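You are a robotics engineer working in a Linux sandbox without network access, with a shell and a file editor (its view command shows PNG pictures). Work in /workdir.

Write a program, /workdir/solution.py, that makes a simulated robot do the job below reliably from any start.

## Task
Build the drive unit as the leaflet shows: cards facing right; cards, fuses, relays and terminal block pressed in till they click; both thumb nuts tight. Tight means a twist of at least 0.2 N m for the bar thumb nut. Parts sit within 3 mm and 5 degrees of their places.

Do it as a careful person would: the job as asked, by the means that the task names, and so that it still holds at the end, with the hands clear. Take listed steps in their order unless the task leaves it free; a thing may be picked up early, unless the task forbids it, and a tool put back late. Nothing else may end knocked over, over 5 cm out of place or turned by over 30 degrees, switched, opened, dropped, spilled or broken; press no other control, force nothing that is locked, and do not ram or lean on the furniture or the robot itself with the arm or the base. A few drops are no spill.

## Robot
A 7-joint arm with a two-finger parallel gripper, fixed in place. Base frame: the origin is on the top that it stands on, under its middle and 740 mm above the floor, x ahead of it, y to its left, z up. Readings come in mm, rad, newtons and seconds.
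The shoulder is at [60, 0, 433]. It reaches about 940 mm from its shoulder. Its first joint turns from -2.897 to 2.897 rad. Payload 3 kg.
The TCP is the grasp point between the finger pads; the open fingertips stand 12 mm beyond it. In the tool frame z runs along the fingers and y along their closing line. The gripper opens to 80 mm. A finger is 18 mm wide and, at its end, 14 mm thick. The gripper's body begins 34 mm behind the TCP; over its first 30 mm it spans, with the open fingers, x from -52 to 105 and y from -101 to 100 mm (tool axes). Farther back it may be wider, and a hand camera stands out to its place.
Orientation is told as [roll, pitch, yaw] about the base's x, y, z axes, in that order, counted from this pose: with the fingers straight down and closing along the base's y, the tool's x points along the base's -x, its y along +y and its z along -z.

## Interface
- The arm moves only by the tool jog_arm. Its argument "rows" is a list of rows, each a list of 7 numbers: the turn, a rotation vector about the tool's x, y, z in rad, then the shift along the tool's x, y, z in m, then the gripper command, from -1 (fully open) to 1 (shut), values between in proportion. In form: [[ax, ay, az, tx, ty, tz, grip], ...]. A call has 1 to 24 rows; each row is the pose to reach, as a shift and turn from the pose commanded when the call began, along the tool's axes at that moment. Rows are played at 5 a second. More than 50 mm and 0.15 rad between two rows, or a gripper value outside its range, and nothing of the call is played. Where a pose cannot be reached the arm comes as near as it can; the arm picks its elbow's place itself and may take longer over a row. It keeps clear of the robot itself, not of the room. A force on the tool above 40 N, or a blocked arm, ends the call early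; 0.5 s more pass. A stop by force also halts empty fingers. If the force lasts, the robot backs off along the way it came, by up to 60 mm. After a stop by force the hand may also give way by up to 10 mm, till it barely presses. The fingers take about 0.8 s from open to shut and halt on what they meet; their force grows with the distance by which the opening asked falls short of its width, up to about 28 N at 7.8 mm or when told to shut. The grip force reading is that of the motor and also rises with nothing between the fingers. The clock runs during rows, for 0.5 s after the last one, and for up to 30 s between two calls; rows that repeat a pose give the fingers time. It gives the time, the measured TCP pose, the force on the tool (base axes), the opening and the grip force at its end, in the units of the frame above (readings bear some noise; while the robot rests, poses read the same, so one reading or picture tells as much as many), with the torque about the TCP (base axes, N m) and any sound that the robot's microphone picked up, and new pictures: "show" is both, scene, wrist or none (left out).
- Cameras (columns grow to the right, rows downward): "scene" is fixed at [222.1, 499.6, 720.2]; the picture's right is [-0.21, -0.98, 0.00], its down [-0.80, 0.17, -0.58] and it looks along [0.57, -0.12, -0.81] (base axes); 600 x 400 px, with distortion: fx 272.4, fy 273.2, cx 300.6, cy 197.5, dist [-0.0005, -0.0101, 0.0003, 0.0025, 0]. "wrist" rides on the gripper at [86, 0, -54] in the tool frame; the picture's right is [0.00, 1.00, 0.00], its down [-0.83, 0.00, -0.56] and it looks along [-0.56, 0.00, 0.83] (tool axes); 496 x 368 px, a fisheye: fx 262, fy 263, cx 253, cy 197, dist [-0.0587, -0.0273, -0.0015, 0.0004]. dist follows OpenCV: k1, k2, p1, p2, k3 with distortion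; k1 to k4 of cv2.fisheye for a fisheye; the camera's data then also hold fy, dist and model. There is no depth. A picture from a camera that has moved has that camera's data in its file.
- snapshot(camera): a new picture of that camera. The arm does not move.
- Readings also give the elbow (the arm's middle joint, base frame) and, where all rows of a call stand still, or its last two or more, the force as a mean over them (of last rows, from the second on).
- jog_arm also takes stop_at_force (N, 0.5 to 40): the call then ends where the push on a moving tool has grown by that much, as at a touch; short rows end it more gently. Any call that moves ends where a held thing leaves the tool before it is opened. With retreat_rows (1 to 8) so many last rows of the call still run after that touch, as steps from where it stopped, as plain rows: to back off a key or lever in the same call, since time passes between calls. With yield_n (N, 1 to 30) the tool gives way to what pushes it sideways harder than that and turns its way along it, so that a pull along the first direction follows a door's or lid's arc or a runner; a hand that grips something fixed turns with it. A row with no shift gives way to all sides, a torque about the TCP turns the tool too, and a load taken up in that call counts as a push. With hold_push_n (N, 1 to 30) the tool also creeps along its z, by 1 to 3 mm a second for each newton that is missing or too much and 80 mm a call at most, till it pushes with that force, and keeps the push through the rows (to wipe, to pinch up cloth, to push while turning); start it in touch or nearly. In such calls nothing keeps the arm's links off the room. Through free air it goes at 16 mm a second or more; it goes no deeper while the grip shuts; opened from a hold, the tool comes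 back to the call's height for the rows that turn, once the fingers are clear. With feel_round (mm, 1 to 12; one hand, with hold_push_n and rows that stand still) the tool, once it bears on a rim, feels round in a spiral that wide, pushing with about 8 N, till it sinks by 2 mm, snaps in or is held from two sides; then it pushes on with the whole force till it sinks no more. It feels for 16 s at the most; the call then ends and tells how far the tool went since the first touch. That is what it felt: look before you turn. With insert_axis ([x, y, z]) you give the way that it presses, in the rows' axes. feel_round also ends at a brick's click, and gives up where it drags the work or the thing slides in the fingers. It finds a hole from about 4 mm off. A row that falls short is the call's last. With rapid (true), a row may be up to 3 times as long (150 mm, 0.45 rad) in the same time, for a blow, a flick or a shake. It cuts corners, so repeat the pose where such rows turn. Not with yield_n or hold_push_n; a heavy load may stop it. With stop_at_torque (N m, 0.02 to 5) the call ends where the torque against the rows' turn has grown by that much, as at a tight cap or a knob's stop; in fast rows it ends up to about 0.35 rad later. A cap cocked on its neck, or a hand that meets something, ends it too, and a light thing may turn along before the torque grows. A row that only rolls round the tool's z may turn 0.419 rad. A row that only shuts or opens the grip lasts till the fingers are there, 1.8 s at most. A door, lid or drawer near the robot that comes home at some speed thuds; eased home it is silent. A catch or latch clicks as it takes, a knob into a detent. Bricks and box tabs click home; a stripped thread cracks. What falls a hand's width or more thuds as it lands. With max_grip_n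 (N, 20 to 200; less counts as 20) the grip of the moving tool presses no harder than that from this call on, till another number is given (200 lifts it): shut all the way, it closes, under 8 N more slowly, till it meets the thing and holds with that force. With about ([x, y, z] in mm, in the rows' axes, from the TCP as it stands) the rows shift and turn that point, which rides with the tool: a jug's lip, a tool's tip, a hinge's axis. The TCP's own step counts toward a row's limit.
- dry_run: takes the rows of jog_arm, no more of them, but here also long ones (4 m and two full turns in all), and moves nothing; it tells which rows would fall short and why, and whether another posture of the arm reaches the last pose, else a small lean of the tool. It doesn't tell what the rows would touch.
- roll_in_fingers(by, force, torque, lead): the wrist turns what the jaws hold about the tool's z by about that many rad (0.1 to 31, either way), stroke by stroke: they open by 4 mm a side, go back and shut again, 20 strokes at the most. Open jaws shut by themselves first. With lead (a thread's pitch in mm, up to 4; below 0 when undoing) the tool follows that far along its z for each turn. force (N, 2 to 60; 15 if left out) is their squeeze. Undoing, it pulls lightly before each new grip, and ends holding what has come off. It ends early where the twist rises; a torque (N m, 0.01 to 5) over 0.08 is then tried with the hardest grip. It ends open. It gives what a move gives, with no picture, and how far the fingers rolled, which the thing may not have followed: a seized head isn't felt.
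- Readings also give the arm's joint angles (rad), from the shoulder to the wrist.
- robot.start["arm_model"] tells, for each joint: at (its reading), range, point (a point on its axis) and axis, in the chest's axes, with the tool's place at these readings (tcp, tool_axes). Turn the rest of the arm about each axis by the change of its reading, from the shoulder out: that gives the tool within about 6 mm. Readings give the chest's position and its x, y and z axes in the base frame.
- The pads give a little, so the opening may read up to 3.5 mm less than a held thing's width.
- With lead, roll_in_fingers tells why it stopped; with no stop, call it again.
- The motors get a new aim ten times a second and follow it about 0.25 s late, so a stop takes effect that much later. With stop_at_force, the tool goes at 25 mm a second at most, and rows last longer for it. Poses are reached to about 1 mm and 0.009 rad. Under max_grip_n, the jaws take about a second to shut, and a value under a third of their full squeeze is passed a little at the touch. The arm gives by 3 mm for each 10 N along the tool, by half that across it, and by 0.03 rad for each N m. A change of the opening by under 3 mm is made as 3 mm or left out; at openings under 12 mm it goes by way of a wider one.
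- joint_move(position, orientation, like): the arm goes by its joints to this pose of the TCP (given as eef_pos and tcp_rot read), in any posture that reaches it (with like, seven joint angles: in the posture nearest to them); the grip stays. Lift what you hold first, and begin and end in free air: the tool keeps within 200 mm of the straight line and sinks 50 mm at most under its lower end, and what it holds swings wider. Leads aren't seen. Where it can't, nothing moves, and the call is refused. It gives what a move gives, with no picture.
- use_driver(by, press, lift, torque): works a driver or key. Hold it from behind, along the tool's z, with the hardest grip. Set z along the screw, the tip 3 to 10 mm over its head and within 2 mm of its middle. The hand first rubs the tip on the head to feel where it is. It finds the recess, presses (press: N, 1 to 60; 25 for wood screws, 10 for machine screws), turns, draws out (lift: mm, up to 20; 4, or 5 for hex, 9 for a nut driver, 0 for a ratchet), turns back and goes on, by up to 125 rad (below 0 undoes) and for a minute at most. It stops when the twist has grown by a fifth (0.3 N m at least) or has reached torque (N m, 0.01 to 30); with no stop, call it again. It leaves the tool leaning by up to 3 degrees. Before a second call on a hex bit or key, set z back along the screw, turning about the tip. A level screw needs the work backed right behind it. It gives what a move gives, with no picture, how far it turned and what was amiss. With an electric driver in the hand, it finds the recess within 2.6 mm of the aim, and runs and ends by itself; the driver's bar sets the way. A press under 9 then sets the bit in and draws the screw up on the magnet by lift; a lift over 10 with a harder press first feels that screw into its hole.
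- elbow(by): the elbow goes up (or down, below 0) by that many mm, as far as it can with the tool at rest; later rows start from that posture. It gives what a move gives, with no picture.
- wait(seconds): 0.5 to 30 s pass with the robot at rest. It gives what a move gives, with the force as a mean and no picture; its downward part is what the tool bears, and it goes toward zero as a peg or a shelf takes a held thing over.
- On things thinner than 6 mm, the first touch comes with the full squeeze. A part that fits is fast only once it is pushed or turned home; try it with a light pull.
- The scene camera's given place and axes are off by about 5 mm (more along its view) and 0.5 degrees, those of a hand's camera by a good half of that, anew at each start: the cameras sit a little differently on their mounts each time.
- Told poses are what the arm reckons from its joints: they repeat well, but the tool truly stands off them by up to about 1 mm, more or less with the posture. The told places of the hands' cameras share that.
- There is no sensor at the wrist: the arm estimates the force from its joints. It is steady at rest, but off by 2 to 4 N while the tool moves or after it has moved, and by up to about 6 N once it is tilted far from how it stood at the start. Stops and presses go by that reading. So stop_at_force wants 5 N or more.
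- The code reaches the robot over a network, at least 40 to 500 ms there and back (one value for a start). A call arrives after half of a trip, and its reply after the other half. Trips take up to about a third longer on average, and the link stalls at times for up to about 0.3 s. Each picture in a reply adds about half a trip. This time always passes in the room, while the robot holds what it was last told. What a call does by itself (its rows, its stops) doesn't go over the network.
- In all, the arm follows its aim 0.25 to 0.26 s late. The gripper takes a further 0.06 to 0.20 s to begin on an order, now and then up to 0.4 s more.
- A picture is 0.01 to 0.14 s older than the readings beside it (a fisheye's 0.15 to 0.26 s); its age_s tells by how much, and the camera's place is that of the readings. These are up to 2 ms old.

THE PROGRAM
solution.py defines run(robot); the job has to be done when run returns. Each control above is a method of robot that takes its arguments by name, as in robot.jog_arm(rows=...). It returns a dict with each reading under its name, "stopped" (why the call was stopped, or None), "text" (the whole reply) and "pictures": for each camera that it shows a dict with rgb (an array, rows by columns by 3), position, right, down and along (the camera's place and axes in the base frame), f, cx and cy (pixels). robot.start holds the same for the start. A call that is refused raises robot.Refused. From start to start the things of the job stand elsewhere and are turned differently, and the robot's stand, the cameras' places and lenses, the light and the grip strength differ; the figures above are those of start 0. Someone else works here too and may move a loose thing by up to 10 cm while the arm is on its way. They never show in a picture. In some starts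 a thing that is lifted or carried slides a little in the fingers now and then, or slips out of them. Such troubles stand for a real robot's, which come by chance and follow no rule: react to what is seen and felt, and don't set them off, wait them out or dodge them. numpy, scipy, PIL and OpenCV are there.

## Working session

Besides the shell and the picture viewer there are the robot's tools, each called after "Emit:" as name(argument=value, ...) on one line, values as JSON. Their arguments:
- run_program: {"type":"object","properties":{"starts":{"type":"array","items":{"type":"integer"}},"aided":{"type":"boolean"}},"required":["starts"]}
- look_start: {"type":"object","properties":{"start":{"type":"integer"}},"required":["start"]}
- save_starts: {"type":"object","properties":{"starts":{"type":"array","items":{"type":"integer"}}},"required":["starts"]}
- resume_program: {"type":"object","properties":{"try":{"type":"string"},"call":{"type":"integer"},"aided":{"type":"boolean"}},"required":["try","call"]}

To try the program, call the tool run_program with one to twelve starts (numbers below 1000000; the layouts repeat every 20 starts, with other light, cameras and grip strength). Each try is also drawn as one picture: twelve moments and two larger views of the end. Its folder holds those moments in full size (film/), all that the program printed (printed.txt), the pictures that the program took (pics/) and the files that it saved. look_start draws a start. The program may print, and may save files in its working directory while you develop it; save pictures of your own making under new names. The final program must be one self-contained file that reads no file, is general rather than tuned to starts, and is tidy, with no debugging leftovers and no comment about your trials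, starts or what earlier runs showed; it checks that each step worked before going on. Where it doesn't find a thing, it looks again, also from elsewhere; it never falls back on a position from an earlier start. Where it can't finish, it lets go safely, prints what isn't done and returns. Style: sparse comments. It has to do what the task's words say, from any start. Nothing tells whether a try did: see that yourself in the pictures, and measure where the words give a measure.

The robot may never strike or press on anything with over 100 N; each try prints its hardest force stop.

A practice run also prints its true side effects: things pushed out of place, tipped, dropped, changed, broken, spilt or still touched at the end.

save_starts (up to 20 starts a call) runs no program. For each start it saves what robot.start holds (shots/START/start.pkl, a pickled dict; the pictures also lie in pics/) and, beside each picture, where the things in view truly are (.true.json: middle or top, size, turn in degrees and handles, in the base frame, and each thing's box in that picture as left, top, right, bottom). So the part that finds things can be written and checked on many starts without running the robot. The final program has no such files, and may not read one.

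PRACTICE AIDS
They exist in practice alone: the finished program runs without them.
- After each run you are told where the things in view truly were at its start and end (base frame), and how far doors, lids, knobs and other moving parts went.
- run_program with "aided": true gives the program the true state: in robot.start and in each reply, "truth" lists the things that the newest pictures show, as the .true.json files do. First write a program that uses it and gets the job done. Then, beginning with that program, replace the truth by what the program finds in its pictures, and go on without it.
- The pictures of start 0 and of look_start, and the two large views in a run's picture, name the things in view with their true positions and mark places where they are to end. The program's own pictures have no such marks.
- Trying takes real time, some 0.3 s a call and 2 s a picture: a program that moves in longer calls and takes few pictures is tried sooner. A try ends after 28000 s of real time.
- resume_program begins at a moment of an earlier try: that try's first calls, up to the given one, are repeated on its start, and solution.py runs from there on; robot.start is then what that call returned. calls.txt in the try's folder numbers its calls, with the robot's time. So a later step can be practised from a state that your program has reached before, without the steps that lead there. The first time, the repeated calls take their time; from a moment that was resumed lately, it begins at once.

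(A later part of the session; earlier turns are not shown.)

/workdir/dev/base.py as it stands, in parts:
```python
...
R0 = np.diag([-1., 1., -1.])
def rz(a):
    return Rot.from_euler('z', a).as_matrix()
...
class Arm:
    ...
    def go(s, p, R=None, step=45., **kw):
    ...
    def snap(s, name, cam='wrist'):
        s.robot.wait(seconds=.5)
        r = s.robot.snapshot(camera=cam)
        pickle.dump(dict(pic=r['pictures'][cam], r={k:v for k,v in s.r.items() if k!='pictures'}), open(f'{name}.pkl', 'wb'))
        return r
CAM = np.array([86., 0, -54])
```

```bash
cd /workdir; ls runs/003_start11 runs/003_start11/*/; cat runs/003_start11/calls.txt | head -30; cat > dev/vis.py <<'EOF'
import numpy as np, cv2, pickle, glob, json
def project(pic, P):
    P = np.asarray(P, float)
    d = P - np.asarray(pic['position'])
    x, y, z = d @ np.asarray(pic['right']), d @ np.asarray(pic['down']), d @ np.asarray(pic['along'])
    k = pic['dist']
    if pic['model'] == 'fisheye':
        r = np.hypot(x, y) + 1e-9; t = np.arctan2(r, z); t2 = t * t
        s = t * (1 + t2 * (k[0] + t2 * (k[1] + t2 * (k[2] + t2 * k[3])))) / r
        u, v = x * s, y * s
        bad = t > 1.25
    else:
        bad = z < 1e-3; z = np.maximum(z, 1e-3)
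        a, b = x / z, y / z; r2 = a * a + b * b
        s = 1 + r2 * (k[0] + r2 * (k[1] + r2 * k[4]))
        u = a * s + 2 * k[2] * a * b + k[3] * (r2 + 2 * a * a); v = b * s + k[2] * (r2 + 2 * b * b) + 2 * k[3] * a * b
        bad |= r2 > 3
    out = np.stack([pic['f'] * u + pic['cx'], pic['fy'] * v + pic['cy']], -1)
    out[bad] = -1000
    return out
def sample(pic, P, interp=cv2.INTER_CUBIC):
    uv = project(pic, P).astype(np.float32)
    return cv2.remap(pic['rgb'], uv[..., 0], uv[..., 1], interp)
def plane(o, ex, ey, xs, ys):
    X, Y = np.meshgrid(xs, ys)
    return np.asarray(o, float) + X[..., None] * np.asarray(ex) + Y[..., None] * np.asarray(ey)
def pinhole(pic, f=600, w=1200, h=900, up=False):
    s = -1 if up else 1
    return sample(pic, plane(np.array(pic['position']) + f * np.array(pic['along']), s*np.array(pic['right']), s*np.array(pic['down']), np.arange(w) - w / 2, np.arange(h) - h / 2))
def save(name, rgb): cv2.imwrite(f'/workdir/pics/{name}.png', np.ascontiguousarray(rgb[..., ::-1]))
def load(f): return pickle.load(open(f, 'rb'))
def loadpng(f):
    p = json.load(open(f[:-4] + '.json')); p['rgb'] = cv2.imread(f)[..., ::-1].copy()
    for k in ('position','right','down','along','dist'): p[k]=np.array(p[k],float)
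    return p
EOF
cd dev; python3 -c "
from vis import *
fs=sorted(glob.glob('../runs/003_start11/pics/*wrist.png'));print(fs)
ims=[pinhole(loadpng(f),400,660,560,True) for f in fs[-6:]]
save('a',np.vstack([np.hstack(ims[:3]),np.hstack(ims[3:])]))
"
```

```text
runs/003_start11:
calls.txt
film
film.png
leaf0.pkl
leaf1.pkl
leaf2.pkl
leaf3.pkl
leaf4.pkl
leaf5.pkl
pics
printed.txt
solution.py

runs/003_start11/film/:
00_0s.png
01_0s.png
02_8s.png
03_8s.png
04_14s.png
05_14s.png
06_19s.png
07_19s.png
08_25s.png
09_25s.png
10_26s.png
11_26s.png

runs/003_start11/pics/:
000_scene.json
000_scene.png
000_wrist.json
000_wrist.png
008_wrist.json
008_wrist.png
012_wrist.json
012_wrist.png
015_wrist.json
015_wrist.png
019_wrist.json
019_wrist.png
022_wrist.json
022_wrist.png
026_wrist.json
026_wrist.png
1 1.0 s jog_arm
2 1.1 s dry_run
3 3.5 s jog_arm
4 7.9 s jog_arm
5 9.3 s jog_arm
6 10.4 s wait
7 10.5 s snapshot
8 12.6 s jog_arm
9 13.7 s wait
10 13.8 s snapshot
11 15.2 s jog_arm
12 16.3 s wait
13 16.4 s snapshot
14 19.2 s jog_arm
15 20.3 s wait
16 20.4 s snapshot
17 22.4 s jog_arm
18 23.5 s wait
19 23.6 s snapshot
20 24.9 s jog_arm
21 26.0 s wait
22 26.1 s snapshot
['../runs/003_start11/pics/000_wrist.png', '../runs/003_start11/pics/008_wrist.png', '../runs/003_start11/pics/012_wrist.png', '../runs/003_start11/pics/015_wrist.png', '../runs/003_start11/pics/019_wrist.png', '../runs/003_start11/pics/022_wrist.png', '../runs/003_start11/pics/026_wrist.png']
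```

View /workdir/pics/a.png

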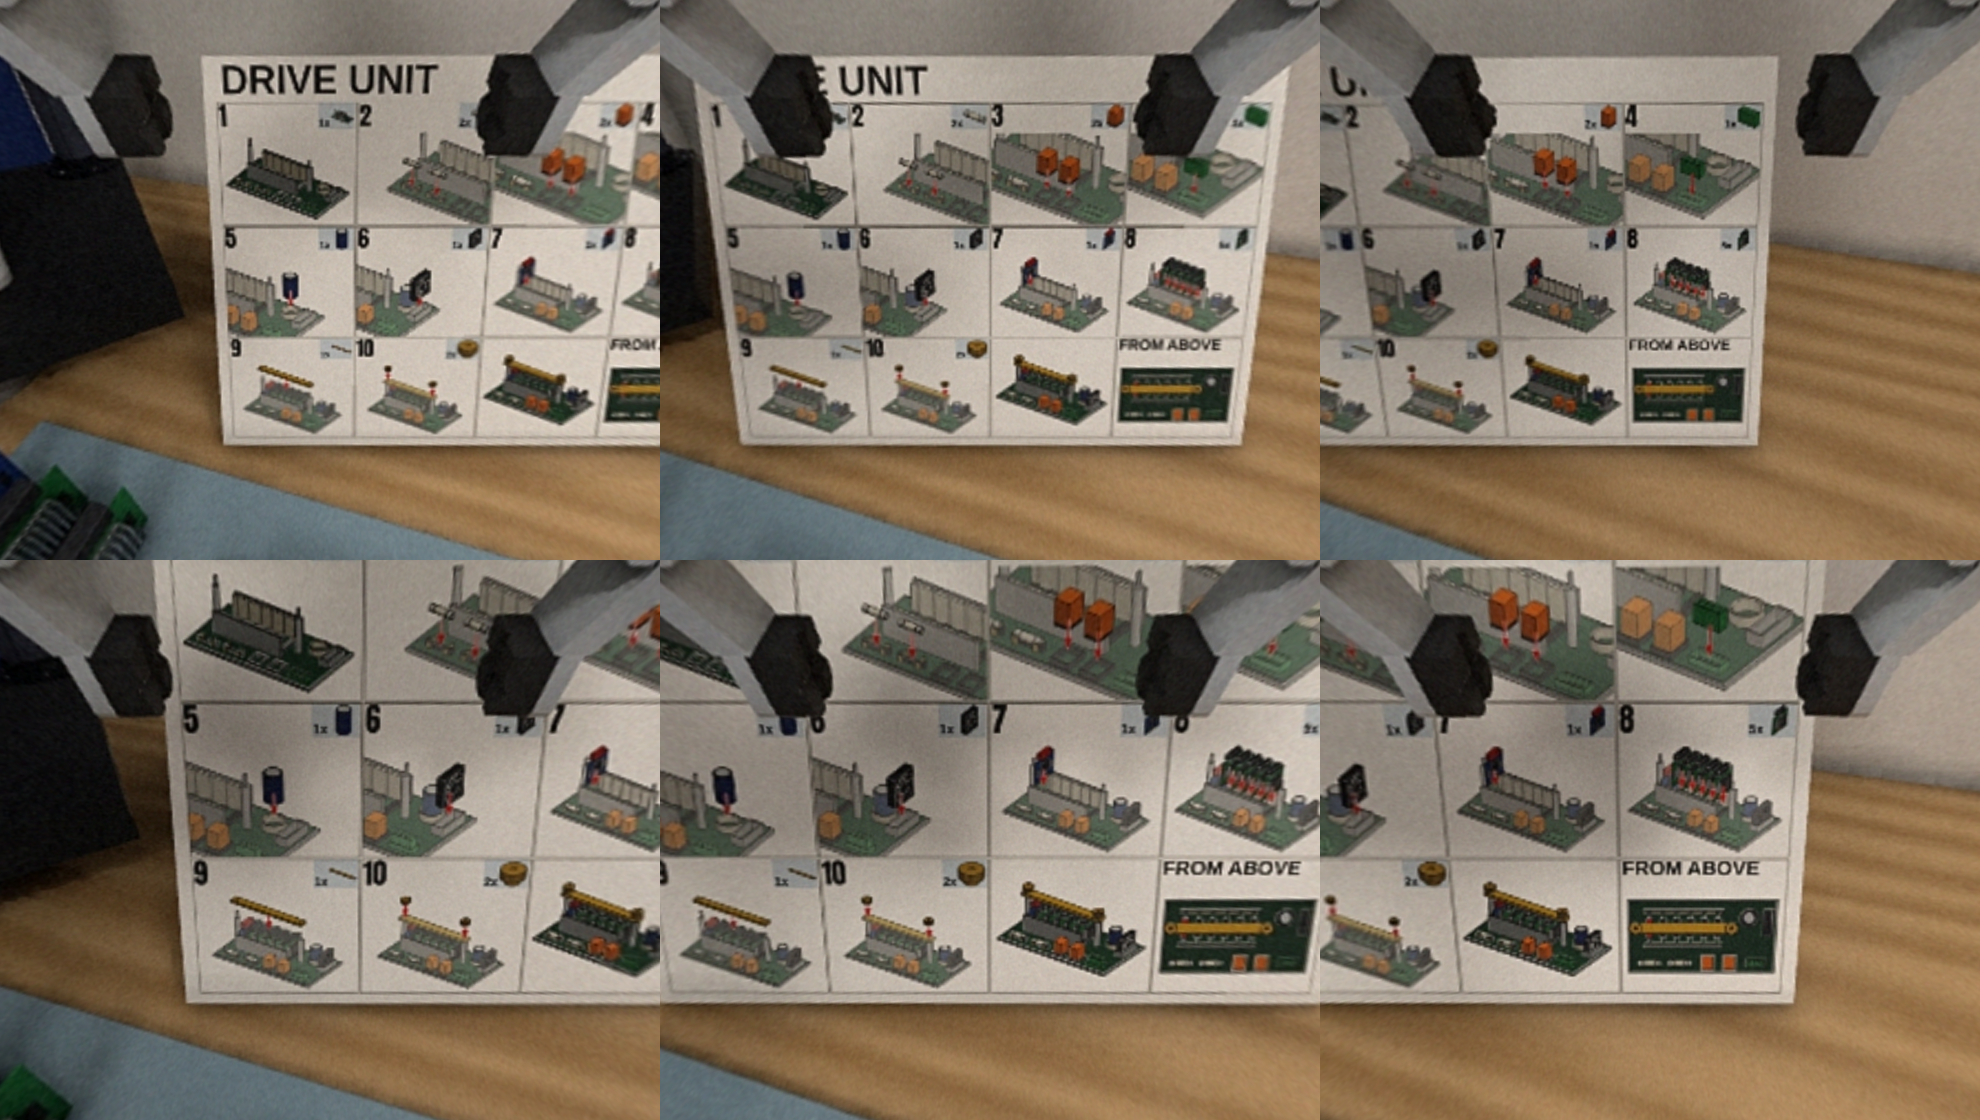

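View /workdir/runs/003_start11/film.png

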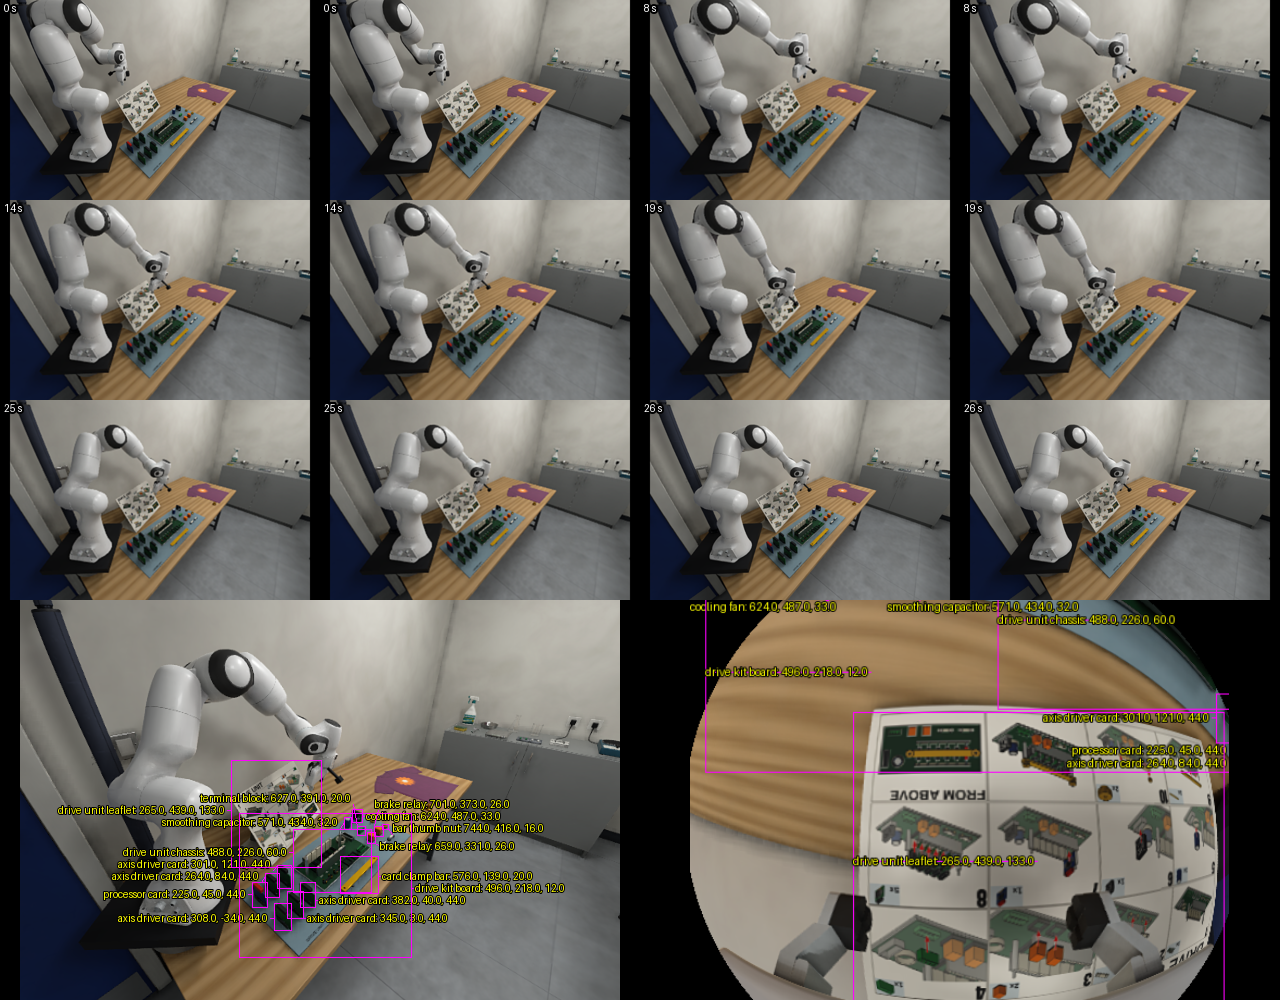

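```bash
cd /workdir; cat > dev/e2.py <<'EOF'
def run(robot):
    a = Arm(robot)
    a.go([a.p[0], a.p[1], 400])
    c = np.array([265., 439, 133]); L = rz(np.radians(60))
    R = rz(np.radians(60+90)) @ R0
    a.go([450, 330, 400]); a.go(a.p, R)
    k = 0
    for (x, y, z) in ((-130,-190,215),(-40,-190,215),(50,-190,215),(150,-190,215),(150,-200,150),(50,-200,150),(-50,-200,150)):
        cam = c + L @ np.array([x, y, 0]); cam[2] = z
        Rr = L @ Rot.from_euler('x', np.radians(8)).as_matrix() @ L.T @ R
        a.go(cam - Rr @ CAM, Rr)
        a.snap(f'leaf{k}'); k += 1
    a.go(a.p + [30,-30,150])
    K = rz(np.radians(45)); o = np.array([488.3, 226.3, 0])
    k = 0
    a.go(o + [0,0,300], K @ R0)
    for (x, y, z) in ((-340,60,130),(-340,-60,130),(-250,0,140),(-150,0,150),(-70,0,150),(20,0,150),(100,0,150),(180,-70,90),(180,70,90),(250,-70,70),(250,70,70),(300,0,70)):
        a.go(o + K @ np.array([x + 30, y, z]), K @ R0)
        r = a.snap(f'kit{k}'); k += 1
        print(k, a.r['joint angles'])
        for t in r['truth']['things'] if isinstance(r['truth'], dict) else r['truth']:
            if 'drive' in t['name'] and k in (5,): print(t)
EOF
cat dev/base.py dev/e2.py > solution.py
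```

```text
(no output)
```

Emit:
run_program(starts=[11], aided=true)

```text
start 11: the program ran to its end; ended at 70 s after 62 calls; force stops 0; side effects: none; picture: runs/004_start11/film.png
truly, at the start (base frame, mm): smoothing capacitor middle [571.0, 434.0, 32.0], turned 45.0 degrees; cooling fan middle [624.0, 487.0, 33.0], turned 45.0 degrees; card clamp bar middle [576.0, 139.0, 20.0], turned 45.0 degrees; cartridge fuse middle [705.0, 292.0, 21.0], turned 45.0 degrees; brake relay middle [659.0, 331.0, 26.0], turned 45.0 degrees; brake relay middle [701.0, 373.0, 26.0], turned 45.0 degrees; terminal block middle [627.0, 391.0, 20.0], turned 45.0 degrees; processor card middle [225.0, 45.0, 44.0], turned 45.0 degrees; axis driver card middle [264.0, 84.0, 44.0], turned 45.0 degrees; axis driver card middle [301.0, 121.0, 44.0], turned 45.0 degrees; axis driver card middle [308.0, -34.0, 44.0], turned 45.0 degrees; axis driver card middle [345.0, 3.0, 44.0], turned 45.0 degrees; axis driver card middle [382.0, 40.0, 44.0], turned 45.0 degrees; bar thumb nut middle [744.0, 416.0, 16.0], turned 45.0 degrees; bar thumb nut middle [698.0, 462.0, 16.0], turned 45.0 degrees; drive unit leaflet middle [265.0, 439.0, 133.0], turned 60.0 degrees
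truly, at the end (base frame, mm): smoothing capacitor middle [571.0, 434.0, 32.0], turned 45.0 degrees; cooling fan middle [624.0, 487.0, 33.0], turned 45.0 degrees; card clamp bar middle [576.0, 139.0, 20.0], turned 45.0 degrees; cartridge fuse middle [705.0, 292.0, 21.0], turned 45.0 degrees; cartridge fuse middle [751.0, 338.0, 21.0], turned 45.0 degrees; brake relay middle [659.0, 331.0, 26.0], turned 45.0 degrees; brake relay middle [701.0, 373.0, 26.0], turned 45.0 degrees; terminal block middle [627.0, 391.0, 20.0], turned 45.0 degrees; processor card middle [225.0, 45.0, 44.0], turned 45.0 degrees; axis driver card middle [264.0, 84.0, 44.0], turned 45.0 degrees; axis driver card middle [301.0, 121.0, 44.0], turned 45.0 degrees; axis driver card middle [308.0, -34.0, 44.0], turned 45.0 degrees; axis driver card middle [345.0, 3.0, 44.0], turned 45.0 degrees; axis driver card middle [382.0, 40.0, 44.0], turned 45.0 degrees; bar thumb nut middle [744.0, 416.0, 16.0], turned 45.0 degrees; bar thumb nut middle [698.0, 462.0, 16.0], turned 45.0 degrees
1 [2.409, 0.752, -1.452, 3.033, 1.569, 0.747, -1.354]
2 [1.787, 0.834, -1.372, 2.836, 1.478, 0.82, -1.721]
3 [2.004, 0.843, -1.377, 2.738, 1.393, 0.84, -1.375]
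4 [1.862, 0.915, -1.309, 2.466, 1.281, 0.925, -1.199]
5 [1.726, 0.986, -1.237, 2.224, 1.23, 0.99, -1.077]
{'name': 'axis driver card', 'centre': [264.0, 84.0, 44.0], 'size': [18.0, 70.0, 72.0], 'yaw': 45.0, 'tilt': 3, 'foot_top_z': [7.0, 80.0]}
{'name': 'axis driver card', 'centre': [301.0, 121.0, 44.0], 'size': [18.0, 70.0, 72.0], 'yaw': 45.0, 'tilt': 3, 'foot_top_z': [7.0, 80.0]}
{'name': 'axis driver card', 'centre': [308.0, -34.0, 44.0], 'size': [18.0, 70.0, 72.0], 'yaw': 45.0, 'tilt': 3, 'foot_top_z': [7.0, 80.0]}
{'name': 'axis driver card', 'centre': [345.0, 3.0, 44.0], 'size': [18.0, 70.0, 72.0], 'yaw': 45.0, 'tilt': 3, 'foot_top_z': [7.0, 80.0]}
{'name': 'axis driver card', 'centre': [382.0, 40.0, 44.0], 'size': [18.0, 70.0, 72.0], 'yaw': 45.0, 'tilt': 3, 'foot_top_z': [7.0, 80.0]}
6 [1.56, 1.086, -1.173, 1.913, 1.185, 1.075, -0.935]
7 [1.395, 1.185, -1.127, 1.581, 1.152, 1.159, -0.794]
8 [0.949, 1.45, -1.021, 0.902, 1.114, 1.234, -0.621]
9 [1.25, 1.365, -1.007, 1.155, 1.122, 1.168, -0.536]
10 [0.792, 1.588, -0.958, 0.433, 1.009, 1.309, -0.358]
11 [1.136, 1.407, -0.833, 0.859, 0.918, 1.164, -0.307]
12 [0.92, 1.557, -0.806, 0.44, 0.852, 1.283, -0.192]
```

```bash
cd /workdir/dev; python3 -c "
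from vis import *
D='../runs/004_start11/'
ims=[pinhole(load(D+f'leaf{k}.pkl')['pic'],600,900,640,True) for k in (0,1,2,3,4,5,6)]
save('a',np.vstack([np.hstack([ims[1],ims[3]]),np.hstack([ims[4],ims[6]])]))
ims=[cv2.resize(load(D+f'kit{k}.pkl')['pic']['rgb'],None,fx=2,fy=2,interpolation=cv2.INTER_CUBIC) for k in range(12)]
for j in range(3):
  save(f'b{j}',np.vstack([np.hstack(ims[4*j:4*j+2]),np.hstack(ims[4*j+2:4*j+4])]))
"
```

```text
(no output)
```

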